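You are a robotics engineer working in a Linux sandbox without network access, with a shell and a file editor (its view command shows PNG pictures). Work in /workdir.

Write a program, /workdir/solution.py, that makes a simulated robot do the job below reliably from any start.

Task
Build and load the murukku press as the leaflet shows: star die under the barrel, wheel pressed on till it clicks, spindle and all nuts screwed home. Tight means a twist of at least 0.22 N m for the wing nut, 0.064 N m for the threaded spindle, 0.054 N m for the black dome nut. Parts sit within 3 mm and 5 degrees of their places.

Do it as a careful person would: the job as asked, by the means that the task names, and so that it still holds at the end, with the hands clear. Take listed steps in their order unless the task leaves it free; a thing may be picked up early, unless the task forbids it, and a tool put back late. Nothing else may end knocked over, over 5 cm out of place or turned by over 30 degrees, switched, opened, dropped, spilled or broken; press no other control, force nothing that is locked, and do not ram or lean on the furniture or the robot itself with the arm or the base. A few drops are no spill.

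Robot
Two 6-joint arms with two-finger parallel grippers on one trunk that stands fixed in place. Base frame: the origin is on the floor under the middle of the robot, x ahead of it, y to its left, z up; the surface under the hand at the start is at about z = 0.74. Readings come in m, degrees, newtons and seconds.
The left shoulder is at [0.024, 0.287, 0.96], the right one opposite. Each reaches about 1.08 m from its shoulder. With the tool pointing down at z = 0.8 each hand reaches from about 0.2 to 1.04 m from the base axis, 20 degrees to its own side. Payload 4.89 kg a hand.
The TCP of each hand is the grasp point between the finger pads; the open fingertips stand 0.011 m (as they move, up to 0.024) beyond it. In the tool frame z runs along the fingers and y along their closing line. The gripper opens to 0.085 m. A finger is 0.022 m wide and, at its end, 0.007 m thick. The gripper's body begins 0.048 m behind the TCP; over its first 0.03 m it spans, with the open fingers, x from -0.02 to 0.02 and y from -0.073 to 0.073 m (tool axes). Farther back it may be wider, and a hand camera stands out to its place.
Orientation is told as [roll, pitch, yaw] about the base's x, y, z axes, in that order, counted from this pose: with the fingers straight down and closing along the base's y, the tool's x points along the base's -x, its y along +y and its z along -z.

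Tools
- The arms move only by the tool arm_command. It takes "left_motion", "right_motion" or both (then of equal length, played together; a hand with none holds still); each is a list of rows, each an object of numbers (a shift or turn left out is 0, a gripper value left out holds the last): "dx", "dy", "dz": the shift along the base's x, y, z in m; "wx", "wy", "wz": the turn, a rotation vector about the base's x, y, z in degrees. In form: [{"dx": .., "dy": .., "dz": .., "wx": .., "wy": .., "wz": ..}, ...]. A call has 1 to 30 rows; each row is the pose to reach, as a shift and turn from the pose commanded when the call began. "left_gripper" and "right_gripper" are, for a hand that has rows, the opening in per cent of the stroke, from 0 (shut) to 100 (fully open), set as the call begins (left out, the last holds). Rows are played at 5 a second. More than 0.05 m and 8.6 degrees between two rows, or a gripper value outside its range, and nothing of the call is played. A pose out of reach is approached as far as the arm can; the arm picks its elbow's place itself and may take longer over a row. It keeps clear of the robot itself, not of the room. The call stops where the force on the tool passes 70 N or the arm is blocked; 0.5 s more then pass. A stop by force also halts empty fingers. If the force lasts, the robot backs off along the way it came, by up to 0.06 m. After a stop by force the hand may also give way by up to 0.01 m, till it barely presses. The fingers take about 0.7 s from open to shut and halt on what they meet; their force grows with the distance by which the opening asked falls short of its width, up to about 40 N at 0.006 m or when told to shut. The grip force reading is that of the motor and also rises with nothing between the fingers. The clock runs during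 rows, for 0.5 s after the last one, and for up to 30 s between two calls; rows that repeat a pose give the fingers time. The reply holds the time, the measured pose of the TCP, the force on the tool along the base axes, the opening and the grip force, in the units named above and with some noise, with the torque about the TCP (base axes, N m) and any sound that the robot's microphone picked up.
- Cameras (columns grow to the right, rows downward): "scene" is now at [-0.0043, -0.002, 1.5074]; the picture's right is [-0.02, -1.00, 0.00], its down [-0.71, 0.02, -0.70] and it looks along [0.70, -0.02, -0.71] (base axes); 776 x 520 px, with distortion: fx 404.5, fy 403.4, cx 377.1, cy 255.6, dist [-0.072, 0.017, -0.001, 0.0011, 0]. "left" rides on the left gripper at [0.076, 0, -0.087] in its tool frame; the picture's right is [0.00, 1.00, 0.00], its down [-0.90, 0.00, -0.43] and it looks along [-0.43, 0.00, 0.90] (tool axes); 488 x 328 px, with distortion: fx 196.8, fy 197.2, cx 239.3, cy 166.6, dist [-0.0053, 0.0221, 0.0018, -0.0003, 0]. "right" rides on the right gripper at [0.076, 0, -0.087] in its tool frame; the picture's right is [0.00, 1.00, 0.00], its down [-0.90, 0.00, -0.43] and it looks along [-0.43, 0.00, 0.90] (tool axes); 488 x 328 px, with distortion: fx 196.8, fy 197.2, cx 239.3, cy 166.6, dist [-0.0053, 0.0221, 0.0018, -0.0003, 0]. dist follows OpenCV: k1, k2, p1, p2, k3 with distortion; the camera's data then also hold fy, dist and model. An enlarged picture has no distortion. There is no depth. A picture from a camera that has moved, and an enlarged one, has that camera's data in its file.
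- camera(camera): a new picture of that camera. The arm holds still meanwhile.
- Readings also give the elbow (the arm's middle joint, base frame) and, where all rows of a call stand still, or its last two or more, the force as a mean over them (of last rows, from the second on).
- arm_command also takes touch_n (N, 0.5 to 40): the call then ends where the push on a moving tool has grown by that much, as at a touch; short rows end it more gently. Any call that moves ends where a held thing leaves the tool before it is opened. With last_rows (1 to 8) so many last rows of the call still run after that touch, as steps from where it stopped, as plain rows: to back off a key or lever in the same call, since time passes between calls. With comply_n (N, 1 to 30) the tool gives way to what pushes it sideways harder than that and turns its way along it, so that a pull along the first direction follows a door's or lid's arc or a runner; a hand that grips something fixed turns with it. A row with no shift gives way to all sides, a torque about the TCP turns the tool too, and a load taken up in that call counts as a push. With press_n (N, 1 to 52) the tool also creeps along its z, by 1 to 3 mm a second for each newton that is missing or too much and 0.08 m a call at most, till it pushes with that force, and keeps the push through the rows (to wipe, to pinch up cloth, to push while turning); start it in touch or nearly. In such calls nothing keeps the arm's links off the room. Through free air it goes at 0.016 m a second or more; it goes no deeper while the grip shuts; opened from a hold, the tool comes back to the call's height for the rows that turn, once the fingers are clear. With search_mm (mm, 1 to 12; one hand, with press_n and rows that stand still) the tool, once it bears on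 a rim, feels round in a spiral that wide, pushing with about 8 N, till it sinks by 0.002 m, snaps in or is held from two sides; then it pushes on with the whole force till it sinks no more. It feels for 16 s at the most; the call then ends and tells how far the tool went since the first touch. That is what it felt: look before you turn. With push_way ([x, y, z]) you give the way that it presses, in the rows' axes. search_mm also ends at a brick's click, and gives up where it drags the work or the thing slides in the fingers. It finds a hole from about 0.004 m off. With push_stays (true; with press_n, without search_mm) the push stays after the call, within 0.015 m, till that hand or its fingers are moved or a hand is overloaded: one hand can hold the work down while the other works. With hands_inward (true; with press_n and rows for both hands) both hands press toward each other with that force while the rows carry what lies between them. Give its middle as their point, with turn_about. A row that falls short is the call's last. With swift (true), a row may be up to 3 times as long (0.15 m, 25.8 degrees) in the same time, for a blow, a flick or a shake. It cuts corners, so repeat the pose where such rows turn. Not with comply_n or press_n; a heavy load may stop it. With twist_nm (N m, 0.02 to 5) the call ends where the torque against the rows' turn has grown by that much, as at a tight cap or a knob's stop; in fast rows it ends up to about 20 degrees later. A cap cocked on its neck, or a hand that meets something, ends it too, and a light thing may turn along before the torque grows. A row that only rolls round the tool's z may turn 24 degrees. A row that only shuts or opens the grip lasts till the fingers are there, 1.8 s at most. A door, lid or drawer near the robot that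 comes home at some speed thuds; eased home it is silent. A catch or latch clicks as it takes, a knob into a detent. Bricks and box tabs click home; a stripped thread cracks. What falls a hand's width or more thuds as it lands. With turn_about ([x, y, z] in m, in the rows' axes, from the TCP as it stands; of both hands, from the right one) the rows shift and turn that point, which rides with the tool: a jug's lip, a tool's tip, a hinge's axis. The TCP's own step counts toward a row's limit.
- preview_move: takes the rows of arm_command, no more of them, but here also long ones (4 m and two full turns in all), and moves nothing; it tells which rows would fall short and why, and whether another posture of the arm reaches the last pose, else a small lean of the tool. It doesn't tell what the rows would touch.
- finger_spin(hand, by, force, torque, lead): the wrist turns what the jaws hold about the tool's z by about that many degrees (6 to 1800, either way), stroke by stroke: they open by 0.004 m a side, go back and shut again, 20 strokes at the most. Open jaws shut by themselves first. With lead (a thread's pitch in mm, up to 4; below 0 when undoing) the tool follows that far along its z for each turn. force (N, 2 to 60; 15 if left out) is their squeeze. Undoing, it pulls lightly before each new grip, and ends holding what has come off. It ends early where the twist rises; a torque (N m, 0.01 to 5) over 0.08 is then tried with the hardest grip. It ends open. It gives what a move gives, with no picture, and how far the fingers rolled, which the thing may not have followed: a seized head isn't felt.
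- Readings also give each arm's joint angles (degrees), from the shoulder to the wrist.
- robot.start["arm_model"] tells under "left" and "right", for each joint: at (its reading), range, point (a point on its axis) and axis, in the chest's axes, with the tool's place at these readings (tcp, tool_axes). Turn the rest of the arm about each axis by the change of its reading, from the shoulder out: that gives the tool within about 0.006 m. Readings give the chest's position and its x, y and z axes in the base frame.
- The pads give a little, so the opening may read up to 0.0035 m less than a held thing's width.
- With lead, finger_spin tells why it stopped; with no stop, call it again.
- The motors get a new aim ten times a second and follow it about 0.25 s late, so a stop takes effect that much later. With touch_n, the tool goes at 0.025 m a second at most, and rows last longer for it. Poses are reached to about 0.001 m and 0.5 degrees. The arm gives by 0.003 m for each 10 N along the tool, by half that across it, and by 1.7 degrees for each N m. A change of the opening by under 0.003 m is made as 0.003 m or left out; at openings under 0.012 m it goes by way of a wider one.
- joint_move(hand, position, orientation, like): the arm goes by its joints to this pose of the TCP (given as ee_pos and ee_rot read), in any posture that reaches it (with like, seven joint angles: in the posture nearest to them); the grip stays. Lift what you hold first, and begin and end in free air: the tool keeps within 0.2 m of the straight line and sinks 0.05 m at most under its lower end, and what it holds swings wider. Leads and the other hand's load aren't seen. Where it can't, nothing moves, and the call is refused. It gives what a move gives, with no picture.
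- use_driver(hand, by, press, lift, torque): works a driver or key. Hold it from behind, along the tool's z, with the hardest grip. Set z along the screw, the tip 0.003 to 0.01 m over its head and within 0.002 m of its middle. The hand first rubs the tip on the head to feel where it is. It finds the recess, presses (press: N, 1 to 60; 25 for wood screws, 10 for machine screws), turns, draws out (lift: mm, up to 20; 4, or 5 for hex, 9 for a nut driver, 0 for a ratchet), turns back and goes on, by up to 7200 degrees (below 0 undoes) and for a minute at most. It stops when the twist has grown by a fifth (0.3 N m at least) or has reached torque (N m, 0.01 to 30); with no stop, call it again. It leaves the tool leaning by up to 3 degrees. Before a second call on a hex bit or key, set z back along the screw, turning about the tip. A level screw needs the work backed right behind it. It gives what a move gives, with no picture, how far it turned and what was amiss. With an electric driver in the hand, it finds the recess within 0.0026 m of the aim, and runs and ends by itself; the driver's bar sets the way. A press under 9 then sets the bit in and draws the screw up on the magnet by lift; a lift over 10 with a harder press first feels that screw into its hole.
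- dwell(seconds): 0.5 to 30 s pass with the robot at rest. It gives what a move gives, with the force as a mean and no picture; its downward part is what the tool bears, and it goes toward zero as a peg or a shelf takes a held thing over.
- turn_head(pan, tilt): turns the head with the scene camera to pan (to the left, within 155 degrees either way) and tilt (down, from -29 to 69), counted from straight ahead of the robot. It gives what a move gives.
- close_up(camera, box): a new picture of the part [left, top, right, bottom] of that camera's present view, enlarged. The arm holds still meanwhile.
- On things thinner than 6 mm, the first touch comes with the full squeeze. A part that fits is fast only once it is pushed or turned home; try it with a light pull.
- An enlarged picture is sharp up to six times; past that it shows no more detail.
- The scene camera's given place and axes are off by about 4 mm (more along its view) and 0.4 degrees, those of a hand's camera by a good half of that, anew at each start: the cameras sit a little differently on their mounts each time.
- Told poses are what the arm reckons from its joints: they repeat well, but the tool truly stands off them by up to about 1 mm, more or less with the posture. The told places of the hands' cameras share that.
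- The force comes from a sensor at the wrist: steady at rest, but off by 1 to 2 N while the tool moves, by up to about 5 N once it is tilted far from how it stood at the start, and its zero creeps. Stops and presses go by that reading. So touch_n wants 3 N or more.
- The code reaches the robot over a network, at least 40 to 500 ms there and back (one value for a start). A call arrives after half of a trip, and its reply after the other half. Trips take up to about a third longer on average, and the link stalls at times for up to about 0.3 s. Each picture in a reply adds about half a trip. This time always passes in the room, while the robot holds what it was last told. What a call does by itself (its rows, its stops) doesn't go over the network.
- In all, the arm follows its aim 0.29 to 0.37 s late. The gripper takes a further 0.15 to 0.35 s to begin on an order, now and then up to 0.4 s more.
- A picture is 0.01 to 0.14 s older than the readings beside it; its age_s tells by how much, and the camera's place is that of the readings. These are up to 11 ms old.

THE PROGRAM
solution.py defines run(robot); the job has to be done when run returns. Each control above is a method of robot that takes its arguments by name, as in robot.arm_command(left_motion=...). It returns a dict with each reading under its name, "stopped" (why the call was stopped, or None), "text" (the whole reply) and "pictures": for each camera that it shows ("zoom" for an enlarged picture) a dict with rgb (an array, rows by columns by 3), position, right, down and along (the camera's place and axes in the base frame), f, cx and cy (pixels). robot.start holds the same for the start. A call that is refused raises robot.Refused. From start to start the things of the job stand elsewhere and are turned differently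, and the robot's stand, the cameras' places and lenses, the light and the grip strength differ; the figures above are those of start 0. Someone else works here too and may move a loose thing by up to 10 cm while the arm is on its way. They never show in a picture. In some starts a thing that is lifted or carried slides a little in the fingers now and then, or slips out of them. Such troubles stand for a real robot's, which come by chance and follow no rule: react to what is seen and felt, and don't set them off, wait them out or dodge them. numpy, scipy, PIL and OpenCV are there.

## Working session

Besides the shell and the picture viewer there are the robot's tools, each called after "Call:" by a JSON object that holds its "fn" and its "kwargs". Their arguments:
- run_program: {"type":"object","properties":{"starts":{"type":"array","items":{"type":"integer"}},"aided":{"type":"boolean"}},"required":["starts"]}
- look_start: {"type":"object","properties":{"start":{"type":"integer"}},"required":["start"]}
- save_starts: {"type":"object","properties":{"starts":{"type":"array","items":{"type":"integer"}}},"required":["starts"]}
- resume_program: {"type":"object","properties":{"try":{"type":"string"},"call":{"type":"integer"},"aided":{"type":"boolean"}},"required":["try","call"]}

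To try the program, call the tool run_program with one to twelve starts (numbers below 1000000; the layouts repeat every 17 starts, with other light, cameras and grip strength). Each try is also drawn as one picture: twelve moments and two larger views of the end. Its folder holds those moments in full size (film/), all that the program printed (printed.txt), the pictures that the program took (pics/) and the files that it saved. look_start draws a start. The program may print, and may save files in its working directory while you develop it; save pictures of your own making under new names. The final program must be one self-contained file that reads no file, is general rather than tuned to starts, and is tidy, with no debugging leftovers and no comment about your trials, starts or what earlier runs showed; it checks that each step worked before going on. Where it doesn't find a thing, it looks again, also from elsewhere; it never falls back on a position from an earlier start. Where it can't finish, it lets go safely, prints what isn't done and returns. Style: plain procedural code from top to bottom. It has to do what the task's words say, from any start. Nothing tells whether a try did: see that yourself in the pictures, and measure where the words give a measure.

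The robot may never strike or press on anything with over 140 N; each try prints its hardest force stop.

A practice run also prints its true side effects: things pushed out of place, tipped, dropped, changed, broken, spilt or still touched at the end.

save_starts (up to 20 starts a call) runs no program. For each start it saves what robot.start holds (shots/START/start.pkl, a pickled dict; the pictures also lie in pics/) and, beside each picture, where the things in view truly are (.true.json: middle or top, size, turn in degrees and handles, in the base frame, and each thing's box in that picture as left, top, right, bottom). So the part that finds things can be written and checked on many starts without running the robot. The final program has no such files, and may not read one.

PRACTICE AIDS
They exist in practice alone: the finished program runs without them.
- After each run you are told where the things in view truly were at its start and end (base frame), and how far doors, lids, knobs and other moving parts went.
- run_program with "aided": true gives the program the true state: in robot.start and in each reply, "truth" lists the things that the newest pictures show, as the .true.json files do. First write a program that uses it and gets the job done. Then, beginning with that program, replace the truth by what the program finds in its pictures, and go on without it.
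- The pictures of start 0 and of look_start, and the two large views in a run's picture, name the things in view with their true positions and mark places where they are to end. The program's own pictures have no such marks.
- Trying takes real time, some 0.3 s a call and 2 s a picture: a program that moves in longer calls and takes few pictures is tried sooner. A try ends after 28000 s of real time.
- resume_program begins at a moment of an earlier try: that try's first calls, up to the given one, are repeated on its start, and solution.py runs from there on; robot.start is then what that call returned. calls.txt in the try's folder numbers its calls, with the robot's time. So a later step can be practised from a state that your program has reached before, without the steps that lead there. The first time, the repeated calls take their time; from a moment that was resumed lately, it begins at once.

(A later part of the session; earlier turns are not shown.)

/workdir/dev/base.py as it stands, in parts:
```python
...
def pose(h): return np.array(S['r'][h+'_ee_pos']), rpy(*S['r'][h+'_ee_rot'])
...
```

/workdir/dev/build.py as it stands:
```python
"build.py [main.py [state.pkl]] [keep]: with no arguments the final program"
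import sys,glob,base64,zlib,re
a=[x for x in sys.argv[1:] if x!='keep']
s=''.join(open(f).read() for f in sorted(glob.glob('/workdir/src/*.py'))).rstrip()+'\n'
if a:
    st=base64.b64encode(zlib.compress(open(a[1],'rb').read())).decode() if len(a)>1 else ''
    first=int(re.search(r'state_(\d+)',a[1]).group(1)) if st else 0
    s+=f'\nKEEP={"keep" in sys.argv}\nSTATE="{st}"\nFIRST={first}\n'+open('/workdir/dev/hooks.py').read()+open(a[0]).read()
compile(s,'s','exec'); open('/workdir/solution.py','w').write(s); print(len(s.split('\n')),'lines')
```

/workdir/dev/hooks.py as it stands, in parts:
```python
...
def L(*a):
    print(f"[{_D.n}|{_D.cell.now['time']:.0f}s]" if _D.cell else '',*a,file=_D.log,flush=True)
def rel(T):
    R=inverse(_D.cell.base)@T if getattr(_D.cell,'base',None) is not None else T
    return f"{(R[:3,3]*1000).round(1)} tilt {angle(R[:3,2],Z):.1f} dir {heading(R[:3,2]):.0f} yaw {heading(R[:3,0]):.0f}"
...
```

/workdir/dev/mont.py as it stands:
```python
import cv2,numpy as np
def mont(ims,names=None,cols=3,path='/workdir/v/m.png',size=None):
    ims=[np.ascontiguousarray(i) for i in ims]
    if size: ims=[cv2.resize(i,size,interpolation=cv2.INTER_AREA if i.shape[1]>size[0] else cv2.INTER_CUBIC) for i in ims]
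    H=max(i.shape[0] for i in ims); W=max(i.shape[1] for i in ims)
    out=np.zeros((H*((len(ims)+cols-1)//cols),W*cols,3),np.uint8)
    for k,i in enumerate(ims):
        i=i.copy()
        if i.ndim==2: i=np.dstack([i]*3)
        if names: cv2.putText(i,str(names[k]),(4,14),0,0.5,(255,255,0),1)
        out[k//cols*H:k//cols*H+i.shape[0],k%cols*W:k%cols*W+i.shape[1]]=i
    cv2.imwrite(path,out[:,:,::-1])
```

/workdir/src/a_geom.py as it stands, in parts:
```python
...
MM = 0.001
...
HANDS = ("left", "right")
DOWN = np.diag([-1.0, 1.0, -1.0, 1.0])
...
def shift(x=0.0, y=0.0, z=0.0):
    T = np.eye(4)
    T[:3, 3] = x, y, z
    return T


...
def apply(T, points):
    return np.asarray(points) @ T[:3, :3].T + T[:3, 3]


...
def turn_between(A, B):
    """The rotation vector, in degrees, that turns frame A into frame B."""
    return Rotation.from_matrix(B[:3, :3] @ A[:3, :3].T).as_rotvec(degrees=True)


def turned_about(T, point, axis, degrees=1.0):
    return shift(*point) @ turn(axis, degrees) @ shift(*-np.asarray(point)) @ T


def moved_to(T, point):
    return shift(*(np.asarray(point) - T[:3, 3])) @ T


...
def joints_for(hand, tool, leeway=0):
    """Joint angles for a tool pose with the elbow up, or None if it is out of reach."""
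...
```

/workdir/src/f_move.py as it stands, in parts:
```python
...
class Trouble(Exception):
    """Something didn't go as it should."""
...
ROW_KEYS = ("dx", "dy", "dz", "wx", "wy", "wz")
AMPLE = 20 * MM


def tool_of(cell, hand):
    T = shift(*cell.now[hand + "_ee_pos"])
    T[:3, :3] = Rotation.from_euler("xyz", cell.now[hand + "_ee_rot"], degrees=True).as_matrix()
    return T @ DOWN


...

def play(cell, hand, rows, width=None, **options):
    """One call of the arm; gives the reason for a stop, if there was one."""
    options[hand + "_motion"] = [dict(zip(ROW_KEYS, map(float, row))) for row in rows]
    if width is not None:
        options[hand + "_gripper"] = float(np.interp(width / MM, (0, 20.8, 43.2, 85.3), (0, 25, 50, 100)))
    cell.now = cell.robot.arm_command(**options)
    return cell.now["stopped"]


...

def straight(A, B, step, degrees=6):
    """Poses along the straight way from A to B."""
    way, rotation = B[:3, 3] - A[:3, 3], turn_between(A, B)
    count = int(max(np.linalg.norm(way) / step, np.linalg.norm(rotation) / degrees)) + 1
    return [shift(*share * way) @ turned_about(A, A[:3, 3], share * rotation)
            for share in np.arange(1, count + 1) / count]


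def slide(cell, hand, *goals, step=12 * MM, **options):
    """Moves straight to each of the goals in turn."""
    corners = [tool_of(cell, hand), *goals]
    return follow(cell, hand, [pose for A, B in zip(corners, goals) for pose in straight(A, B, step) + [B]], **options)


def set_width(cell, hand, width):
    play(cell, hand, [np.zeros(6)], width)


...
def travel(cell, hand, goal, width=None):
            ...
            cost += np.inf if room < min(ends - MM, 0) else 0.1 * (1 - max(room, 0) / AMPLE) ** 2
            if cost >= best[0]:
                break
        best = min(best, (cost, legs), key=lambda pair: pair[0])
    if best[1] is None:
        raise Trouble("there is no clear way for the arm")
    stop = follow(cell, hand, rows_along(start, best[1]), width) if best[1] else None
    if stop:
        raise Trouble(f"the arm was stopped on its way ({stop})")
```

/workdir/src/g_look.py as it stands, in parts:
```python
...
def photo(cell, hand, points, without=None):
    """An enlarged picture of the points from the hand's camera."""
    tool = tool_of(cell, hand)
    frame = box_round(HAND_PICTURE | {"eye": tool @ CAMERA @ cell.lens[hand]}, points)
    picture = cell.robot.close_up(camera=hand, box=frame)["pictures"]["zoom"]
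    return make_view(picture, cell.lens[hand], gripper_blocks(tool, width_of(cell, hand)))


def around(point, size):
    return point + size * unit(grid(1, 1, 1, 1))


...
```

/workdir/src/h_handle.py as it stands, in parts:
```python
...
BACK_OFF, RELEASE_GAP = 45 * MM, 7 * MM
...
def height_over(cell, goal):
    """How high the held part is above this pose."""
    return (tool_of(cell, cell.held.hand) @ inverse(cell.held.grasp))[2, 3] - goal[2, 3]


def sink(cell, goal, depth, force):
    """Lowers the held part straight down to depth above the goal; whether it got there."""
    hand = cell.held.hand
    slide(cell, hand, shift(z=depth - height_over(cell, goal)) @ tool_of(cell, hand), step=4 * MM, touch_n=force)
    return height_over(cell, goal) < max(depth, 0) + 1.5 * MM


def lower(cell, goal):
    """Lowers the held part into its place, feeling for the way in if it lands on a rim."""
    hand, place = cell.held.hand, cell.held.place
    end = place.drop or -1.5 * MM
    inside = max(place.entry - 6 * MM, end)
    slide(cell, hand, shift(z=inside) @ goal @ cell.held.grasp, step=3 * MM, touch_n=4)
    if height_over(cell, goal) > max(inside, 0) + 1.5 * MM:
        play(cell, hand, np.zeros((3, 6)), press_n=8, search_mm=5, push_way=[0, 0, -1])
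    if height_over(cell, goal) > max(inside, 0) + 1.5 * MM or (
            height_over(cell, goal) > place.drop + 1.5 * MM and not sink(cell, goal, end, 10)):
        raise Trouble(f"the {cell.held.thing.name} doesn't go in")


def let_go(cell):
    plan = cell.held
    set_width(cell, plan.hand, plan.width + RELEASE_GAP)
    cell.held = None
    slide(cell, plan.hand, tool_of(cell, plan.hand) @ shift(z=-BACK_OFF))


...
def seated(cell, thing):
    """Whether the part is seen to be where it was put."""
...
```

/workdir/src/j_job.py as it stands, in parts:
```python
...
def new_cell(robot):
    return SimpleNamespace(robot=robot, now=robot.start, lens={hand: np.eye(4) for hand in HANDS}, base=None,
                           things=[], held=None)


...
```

```bash
cd /workdir; cat > /tmp/a.py <<'E'
exec(open('/workdir/dev/lib.py').read())
def T(r,h):
    t=shift(*r[h+'_ee_pos']); t[:3,:3]=Rotation.from_euler('xyz',r[h+'_ee_rot'],degrees=True).as_matrix(); return t@DOWN
rows=[];stops=set()
for f in glob.glob('runs/018*/moves.txt'):
    C={};M={};E={}
    for l in open(f):
        n,j=l.split(' ',1); a,r=json.loads(j); h='left' if 'left_motion' in a else 'right'
        m=T(r,h); mo=a[h+'_motion']; x=np.array([mo[-1][k] for k in ROW_KEYS])
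        if r['stopped']: stops.add(r['stopped'].split(':',1)[1])
        if h in C and not r['stopped'] and 'press_n' not in a:
            c=shift(*x[:3])@turned_about(C[h],C[h][:3,3],x[3:]); e=np.r_[(m[:3,3]-c[:3,3])/MM,turn_between(c,m)]
            rows.append(np.r_[np.linalg.norm(x[:3])/MM,'touch_n' in a,E[h],e,int(n)]); C[h]=c;E[h]=e
        elif r['stopped'] or 'press_n' in a: C.pop(h,None)
        elif h not in C and int(n)<12: C[h]=m;E[h]=np.zeros(6)
        else: pass
R=np.array(rows); print(stops,len(R))
for lo,hi in((0,.01),(.01,30),(30,70),(70,999)):
    s=R[(R[:,0]>=lo)&(R[:,0]<hi)]; print(lo,hi,len(s),'sd',s[:,8:14].std(0).round(2),'step sd',(s[:,8:14]-s[:,2:8]).std(0).round(2))
# all calls: change of error = achieved - asked
out=[]
for f in glob.glob('runs/018*/moves.txt'):
    P={};D={}
    for l in open(f):
        n,j=l.split(' ',1); a,r=json.loads(j); h='left' if 'left_motion' in a else 'right'
        m=T(r,h); x=np.array([a[h+'_motion'][-1][k] for k in ROW_KEYS])
        if h in P and not r['stopped'] and 'press_n' not in a:
            c=shift(*x[:3])@turned_about(P[h],P[h][:3,3],x[3:]); d=np.r_[(m[:3,3]-c[:3,3])/MM,turn_between(c,m)]
            if h in D and np.linalg.norm(x)>0: out.append(np.r_[np.linalg.norm(x[:3])/MM,'touch_n' in a,D[h],d])
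            if np.linalg.norm(x)>0: D[h]=d
        else: D.pop(h,None)
        P[h]=m
R=np.array(out)
for lo,hi,t in((.01,30,0),(30,70,0),(70,999,0),(0,999,1)):
    s=R[(R[:,0]>=lo)&(R[:,0]<hi)&(R[:,1]==t)]; print(lo,hi,t,len(s),'sd',s[:,8:14].std(0).round(2),'max',abs(s[:,8:14]).max(0).round(1),'corr',np.array([np.corrcoef(s[:,2+i],s[:,8+i])[0,1] for i in range(6)]).round(2))
E
python3 /tmp/a.py
```

```text
{" the force on the tool changed by as much as was asked; the commanded pose now lies on the row's line, as far along as the tool got", ' the held thing left the tool; the commanded pose is now the measured one'} 237
0 0.01 26 sd [0.51 0.47 0.38 0.16 0.19 0.19] step sd [0.08 0.08 0.41 0.1  0.13 0.19]
0.01 30 32 sd [0.48 0.42 0.39 0.18 0.25 0.2 ] step sd [0.35 0.41 0.43 0.23 0.19 0.18]
30 70 50 sd [0.47 0.42 0.39 0.17 0.22 0.19] step sd [0.41 0.4  0.45 0.17 0.15 0.15]
70 999 129 sd [0.48 0.57 0.4  0.18 0.28 0.19] step sd [0.4  0.42 0.38 0.2  0.18 0.19]
0.01 30 0 65 sd [0.4  0.41 0.37 0.2  0.18 0.16] max [0.9 1.  1.1 0.5 0.5 0.4] corr [-0.51 -0.46 -0.46 -0.39 -0.47 -0.2 ]
30 70 0 100 sd [0.37 0.36 0.54 0.15 0.14 0.16] max [0.9 0.9 3.  0.5 0.4 0.4] corr [-0.23 -0.45 -0.57 -0.28 -0.07  0.03]
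70 999 0 207 sd [0.39 0.41 0.39 0.16 0.17 0.19] max [1.1 1.3 1.2 0.6 0.5 0.4] corr [-0.44 -0.46 -0.37 -0.36 -0.36 -0.44]
0 999 1 76 sd [0.39 0.42 0.54 0.19 0.15 0.17] max [1.1 1.1 2.7 0.5 0.5 0.4] corr [-0.53 -0.45 -0.21 -0.31 -0.29 -0.24]
```

```bash
cd /workdir && python3 - <<'E'
p='src/f_move.py'; s=open(p).read()
a=s.index('def play('); b=s.index('def straight(')
s=s[:a]+'''def play(cell, hand, poses, width=None, **options):
    """One call of the arm through these poses; gives the reason for a stop, if there was one."""
    start = cell.aim[hand]
    rows = (np.r_[pose[:3, 3] - start[:3, 3], turn_between(start, pose)] for pose in poses)
    options[hand + "_motion"] = [dict(zip(ROW_KEYS, map(float, row))) for row in rows]
    if width is not None:
        options[hand + "_gripper"] = float(np.interp(width / MM, (0, 20.8, 43.2, 85.3), (0, 25, 50, 100)))
    cell.now = cell.robot.arm_command(**options)
    tool = tool_of(cell, hand)
    if cell.now["stopped"] or "search_mm" in options:
        cell.aim[hand] = tool
    elif "press_n" in options:
        cell.aim[hand] = moved_to(poses[-1], (*poses[-1][:2, 3], tool[2, 3] - ARM_GIVE * options["press_n"]))
    else:
        cell.aim[hand] = poses[-1]
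    return cell.now["stopped"]


def follow(cell, hand, poses, width=None, **options):
    for first in range(0, len(poses), 30):
        stop = play(cell, hand, poses[first:first + 30], None if first else width, **options)
        if stop:
            return stop
    return None


def part_way(A, B, share):
    return shift(*share * (B[:3, 3] - A[:3, 3])) @ turned_about(A, A[:3, 3], share * turn_between(A, B))


'''+s[b:]
s=s.replace('''    way, rotation = B[:3, 3] - A[:3, 3], turn_between(A, B)
    count = int(max(np.linalg.norm(way) / step, np.linalg.norm(rotation) / degrees)) + 1
    return [shift(*share * way) @ turned_about(A, A[:3, 3], share * rotation)
            for share in np.arange(1, count + 1) / count]
''','''    count = int(max(np.linalg.norm(B[:3, 3] - A[:3, 3]) / step, np.linalg.norm(turn_between(A, B)) / degrees)) + 1
    return [part_way(A, B, share) for share in np.arange(1, count + 1) / count]
''')
s=s.replace("corners = [tool_of(cell, hand), *goals]","corners = [cell.aim[hand], *goals]")
s=s.replace("play(cell, hand, [np.zeros(6)], width)","play(cell, hand, [cell.aim[hand]], width)")
s=s.replace("AMPLE = 20 * MM\n","AMPLE, ARM_GIVE = 20 * MM, 0.3 * MM\n")
s=s.replace('''        raise Trouble(f"the arm was stopped on its way ({stop})")
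''','''        raise Trouble(f"the arm was stopped on its way ({stop})")
    cell.aim[hand] = part_way(cell.aim[hand], tool_of(cell, hand), 0.5)
''')
open(p,'w').write(s)
p='src/h_handle.py'; s=open(p).read()
s=s.replace("play(cell, hand, np.zeros((3, 6)), press_n=8","play(cell, hand, [cell.aim[hand]] * 3, press_n=8")
s=s.replace("shift(z=depth - height_over(cell, goal)) @ tool_of(cell, hand), step","shift(z=depth - height_over(cell, goal)) @ cell.aim[hand], step")
s=s.replace("slide(cell, plan.hand, tool_of(cell, plan.hand) @ shift(z=-BACK_OFF))","slide(cell, plan.hand, cell.aim[plan.hand] @ shift(z=-BACK_OFF))")
open(p,'w').write(s)
p='src/j_job.py'; s=open(p).read()
s=s.replace('''    return SimpleNamespace(robot=robot, now=robot.start, lens={hand: np.eye(4) for hand in HANDS}, base=None,
                           things=[], held=None)
''','''    cell = SimpleNamespace(robot=robot, now=robot.start, lens={hand: np.eye(4) for hand in HANDS}, base=None,
                           things=[], held=None)
    cell.aim = {hand: tool_of(cell, hand) for hand in HANDS}
    return cell
''')
open(p,'w').write(s)
E
cat > dev/x1.py <<'E'
def twist(cell,hand,axis,deg,dz=0,step=22,width=None,**o):
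    n=int(abs(deg)/step+0.999); A=cell.aim[hand]
    poses=[shift(z=dz*s)@turned_about(A,axis,Z,deg*s) for s in np.linspace(0,1,n+1)[width is None:]]
    return follow(cell,hand,poses,width,**o)
def dev_main(cell):
    plan=cell.held; hand=plan.hand; goal=plan.goal; ax=goal[:3,3]
    def st(t=''): L(t,'nut',rel(tool_of(cell,hand)@inverse(plan.grasp)),cell.now[hand+'_joint angles'][-1],cell.now[hand+'_force'],cell.now[hand+'_torque'],cell.now[hand+'_width'])
    q=joints_for(hand,tool_of(cell,hand))
    twist(cell,hand,ax,q[5]+165); st('wound')
    sink(cell,goal,-3*MM,4); st('touch')
    twist(cell,hand,ax,-330,press_n=5,twist_nm=0.15); st()
    for k in range(14):
        twist(cell,hand,ax,180,1*MM,width=0.048)
        stop=twist(cell,hand,ax,-180,-1.625*MM,width=0,twist_nm=0.08,step=22 if k<7 else 8); st()
        if stop: break
    for i in range(12):
        twist(cell,hand,ax,-4,step=2); cell.now=cell.robot.dwell(seconds=0.5); st()
        if cell.now[hand+'_torque'][2]>0.45: break
    photo(cell,hand,around(goal[:3,3],0.035))
    let_go(cell); plan.thing.pose=shift(z=-4.6*MM)@tool_of(cell,hand)@shift(z=BACK_OFF)@inverse(plan.grasp);plan.thing.pose=moved_to(plan.thing.pose,apply(cell.base,[0,0.058,0.1504])); L(seated(cell,plan.thing))
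E
python3 dev/build.py dev/x1.py runs/018_start3/state_0410_nutover.pkl
```

```text
1455 lines
```

Call:
{"fn": "resume_program", "kwargs": {"try": "018_start3", "call": 410}}

```text
start 3: the program ran to its end; ended at 893 s after 56 calls; force stops 0; side effects: none; picture: runs/020_start3/film.png
truly, at the start (base frame, m): catch pan middle [0.588, 0.35, 0.767], turned 178.0 degrees; brass star die middle [0.549, 0.2, 0.758], turned 57.0 degrees; spare steel die middle [0.595, 0.036, 0.758], turned -178.0 degrees; spare steel die middle [0.639, -0.097, 0.758], turned -49.0 degrees; brass barrel middle [0.805, 0.37, 0.783], turned -90.0 degrees; dough log middle [0.778, 0.473, 0.759], turned 4.0 degrees; piston middle [0.809, 0.288, 0.77], turned -165.0 degrees; green bridge bar middle [0.715, 0.295, 0.773], turned -90.0 degrees; pillar sleeve middle [0.815, -0.21, 0.794], turned -90.0 degrees; thick washer middle [0.735, -0.21, 0.763], turned -90.0 degrees; pillar sleeve middle [0.815, -0.265, 0.794], turned -90.0 degrees; thick washer middle [0.735, -0.265, 0.763], turned -90.0 degrees; wing nut middle [0.85, -0.262, 0.76], turned 125.0 degrees; wing nut middle [0.776, -0.442, 0.749], turned -68.0 degrees; threaded spindle middle [0.715, -0.337, 0.763], turned -50.0 degrees; red hand wheel middle [0.65, -0.435, 0.76], turned 7.0 degrees
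truly, at the end (base frame, m): catch pan middle [0.751, -0.002, 0.775], turned -90.0 degrees; brass star die middle [0.754, 0.0, 0.81], turned 73.0 degrees; spare steel die middle [0.754, 0.116, 0.766], turned -90.0 degrees; spare steel die middle [0.754, -0.116, 0.766], turned -50.0 degrees; brass barrel middle [0.755, 0.0, 0.838], turned -91.0 degrees; piston middle [0.755, 0.0, 0.861], turned -164.0 degrees; green bridge bar middle [0.754, 0.0, 0.899], turned -90.0 degrees; pillar sleeve middle [0.754, 0.058, 0.846], turned -88.0 degrees; thick washer middle [0.754, 0.058, 0.901], turned -91.0 degrees; pillar sleeve middle [0.754, -0.058, 0.846], turned -86.0 degrees; thick washer middle [0.754, -0.058, 0.901], turned -90.0 degrees; wing nut middle [0.754, 0.058, 0.912], turned -77.0 degrees; wing nut middle [0.775, -0.443, 0.749], turned -65.0 degrees; threaded spindle middle [0.715, -0.337, 0.763], turned -50.0 degrees; red hand wheel middle [0.65, -0.436, 0.76], turned 7.0 degrees; black dome nut middle [0.526, -0.31, 0.76], turned -158.0 degrees
```

```bash
cd /workdir; W=300 dev/lg 020 | grep -v "> dwe\|> arm.*[0-9] *$"
```

```text
[411|754s] wound nut [ -1.9 58.6 166.6] tilt 0.2 dir -147 yaw -170 -164.9 [1.0, -0.7, -0.2] [0.12, 0.14, 0.0] 0.0159
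[412|754s] > arm r 5 {'touch_n': 4} [ -1.3 58.8 189.9] [ -0.1 0.4 -169.7] F [ 0.8 -0.4 -0.4] T [ 0.06 0.13 -0.02] w 15.9 33.0 stopped in row 4 (right hand): TOUCH
[412|755s] touch nut [ -1.5 58.8 161.5] tilt 0.2 dir -147 yaw -170 -164.9 [0.8, -0.4, -0.4] [0.06, 0.13, -0.02] 0.0159
[413|759s] nut [ 0. 57.8 156.9] tilt 0.6 dir 158 yaw -140 165.1 [5.6, -2.1, 3.4] [-0.04, 0.0, 0.03] 0.0159
[415|767s] nut [ 0.5 58. 154.1] tilt 0.4 dir -172 yaw -139 164.8 [7.3, -0.5, -0.4] [0.13, 0.04, 0.01] 0.0159
[417|775s] nut [ 0.4 58.1 154.5] tilt 0.4 dir 170 yaw -139 164.9 [7.0, 0.3, 0.9] [0.01, -0.04, 0.02] 0.0159
[419|783s] nut [ 0.1 57.8 154.3] tilt 0.6 dir 171 yaw -139 164.9 [7.4, 0.0, 1.1] [0.09, -0.01, 0.02] 0.0159
[421|792s] nut [ 0.1 57.9 153.2] tilt 0.7 dir -177 yaw -140 165.0 [7.5, 0.8, 0.5] [0.02, 0.09, 0.01] 0.0159
[423|800s] nut [ 0.1 57.9 152.6] tilt 0.6 dir 171 yaw -140 165.0 [7.3, 0.7, 0.8] [0.05, 0.05, 0.01] 0.0159
[425|808s] nut [ -0.3 57.6 152. ] tilt 0.5 dir 163 yaw -140 165.3 [6.6, 0.3, 0.7] [0.14, -0.01, 0.03] 0.0159
[427|815s] nut [ -0.2 57.7 151.6] tilt 0.6 dir 171 yaw -140 165.0 [6.7, -2.4, 0.7] [0.05, 0.01, 0.01] 0.0159
[429|827s] nut [ -0.7 57.3 150.6] tilt 0.4 dir 158 yaw -140 164.9 [3.0, -2.5, 1.1] [0.0, 0.02, 0.02] 0.0159
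[431|838s] nut [ -0.8 57.4 150.1] tilt 0.5 dir 153 yaw -139 164.9 [3.9, -2.4, 1.2] [0.08, 0.29, 0.02] 0.0159
[433|849s] nut [ -0.8 57.5 150. ] tilt 0.5 dir 153 yaw -140 165.0 [4.3, -2.4, 1.9] [0.03, 0.18, 0.02] 0.0159
[435|853s] > arm r 24 {'twist_nm': 0.08, 'gripper': 0.0} [ -0.7 57.5 178.3] [ 0.3 0.3 -49.8] F [ 1.7 -0.5 0.6] T [ 0.08 0.14 -0.08] w 15.9 32.2 stopped in row 14 (right hand): the torque grew by the amount asked
[435|859s] nut [ -0.6 57.5 149.9] tilt 0.3 dir -138 yaw -50 75.0 [1.7, -0.5, 0.6] [0.08, 0.14, -0.08] 0.0159
[437|861s] nut [ -0.6 57.5 149.9] tilt 0.3 dir -141 yaw -54 79.1 [1.3, -0.8, 0.3] [0.1, 0.21, 0.03] 0.0159
[439|863s] nut [ -0.6 57.5 149.9] tilt 0.3 dir -145 yaw -58 82.9 [0.3, -1.3, 0.1] [0.18, 0.08, 0.03] 0.0159
[441|865s] nut [ -0.7 57.4 149.9] tilt 0.3 dir -171 yaw -62 87.0 [1.2, -0.6, 0.4] [0.08, 0.14, 0.06] 0.0159
[443|867s] nut [ -0.7 57.4 149.8] tilt 0.3 dir -174 yaw -66 90.9 [2.0, -0.8, 0.8] [0.11, 0.3, 0.06] 0.0159
[445|869s] nut [ -0.7 57.5 149.8] tilt 0.3 dir -177 yaw -70 94.9 [0.7, -0.9, 1.2] [0.13, 0.14, 0.07] 0.0163
[447|871s] nut [ -0.8 57.6 149.8] tilt 0.3 dir 180 yaw -74 98.8 [1.6, -0.6, 0.4] [0.11, 0.25, 0.11] 0.0163
[449|874s] nut [ -0.8 57.7 149.8] tilt 0.3 dir 176 yaw -78 103.1 [1.2, 0.0, -0.1] [0.08, 0.22, 0.08] 0.0163
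[451|876s] nut [ -0.8 57.8 149.8] tilt 0.3 dir 173 yaw -81 106.8 [1.2, -1.0, 0.1] [0.16, 0.17, 0.12] 0.0163
[453|878s] nut [ -0.8 57.9 149.8] tilt 0.3 dir 170 yaw -86 110.9 [1.7, -0.4, 0.2] [0.09, 0.22, 0.12] 0.0166
[455|880s] nut [ -0.7 57.7 149.8] tilt 0.3 dir -171 yaw -90 115.1 [1.9, 2.1, 0.2] [0.12, 0.19, 0.09] 0.0166
[457|882s] nut [ -0.7 57.5 149.8] tilt 0.3 dir -174 yaw -94 118.9 [1.6, -0.8, 0.2] [0.04, 0.19, 0.07] 0.0166
[459|884s] nut [ -0.7 57.6 149.8] tilt 0.3 dir -177 yaw -98 122.8 [2.4, -0.7, 0.1] [0.2, 0.23, 0.05] 0.0166
[466|893s] locate seated wing nut [ -0.5 58.1 148.2] tilt 0.7 dir -145 yaw -98 share 0.43 moved 2.2mm 0.5deg 0.1s
[466|893s] True
```

```bash
cd /workdir && ls src dev runs && wc -l src/*.py
```

```text
dev:
LL.pkl
base.py
build.py
cal.py
coll.py
fake.py
fm.py
hooks.py
lg
lib.py
m1.py
mont.py
parts0.py
x1.py

runs:
002_start1
003_start0
004_start0
005_start0
006_start0
007_start1
007_start10
007_start2
007_start3
007_start4
007_start5
007_start7
007_start8
008_start0
009_start0
010_start0
011_start0
012_start0
013_start0
014_start0
015_start0
016_start0
017_start0
018_start3
018_start5
018_start7
019_start3
020_start3

src:
a_geom.py
b_shapes.py
c_parts.py
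d_fit.py
e_find.py
f_move.py
g_look.py
h_handle.py
j_job.py
  118 src/a_geom.py
  118 src/b_shapes.py
  100 src/c_parts.py
  169 src/d_fit.py
  162 src/e_find.py
  161 src/f_move.py
  199 src/g_look.py
  221 src/h_handle.py
  130 src/j_job.py
 1378 total
```

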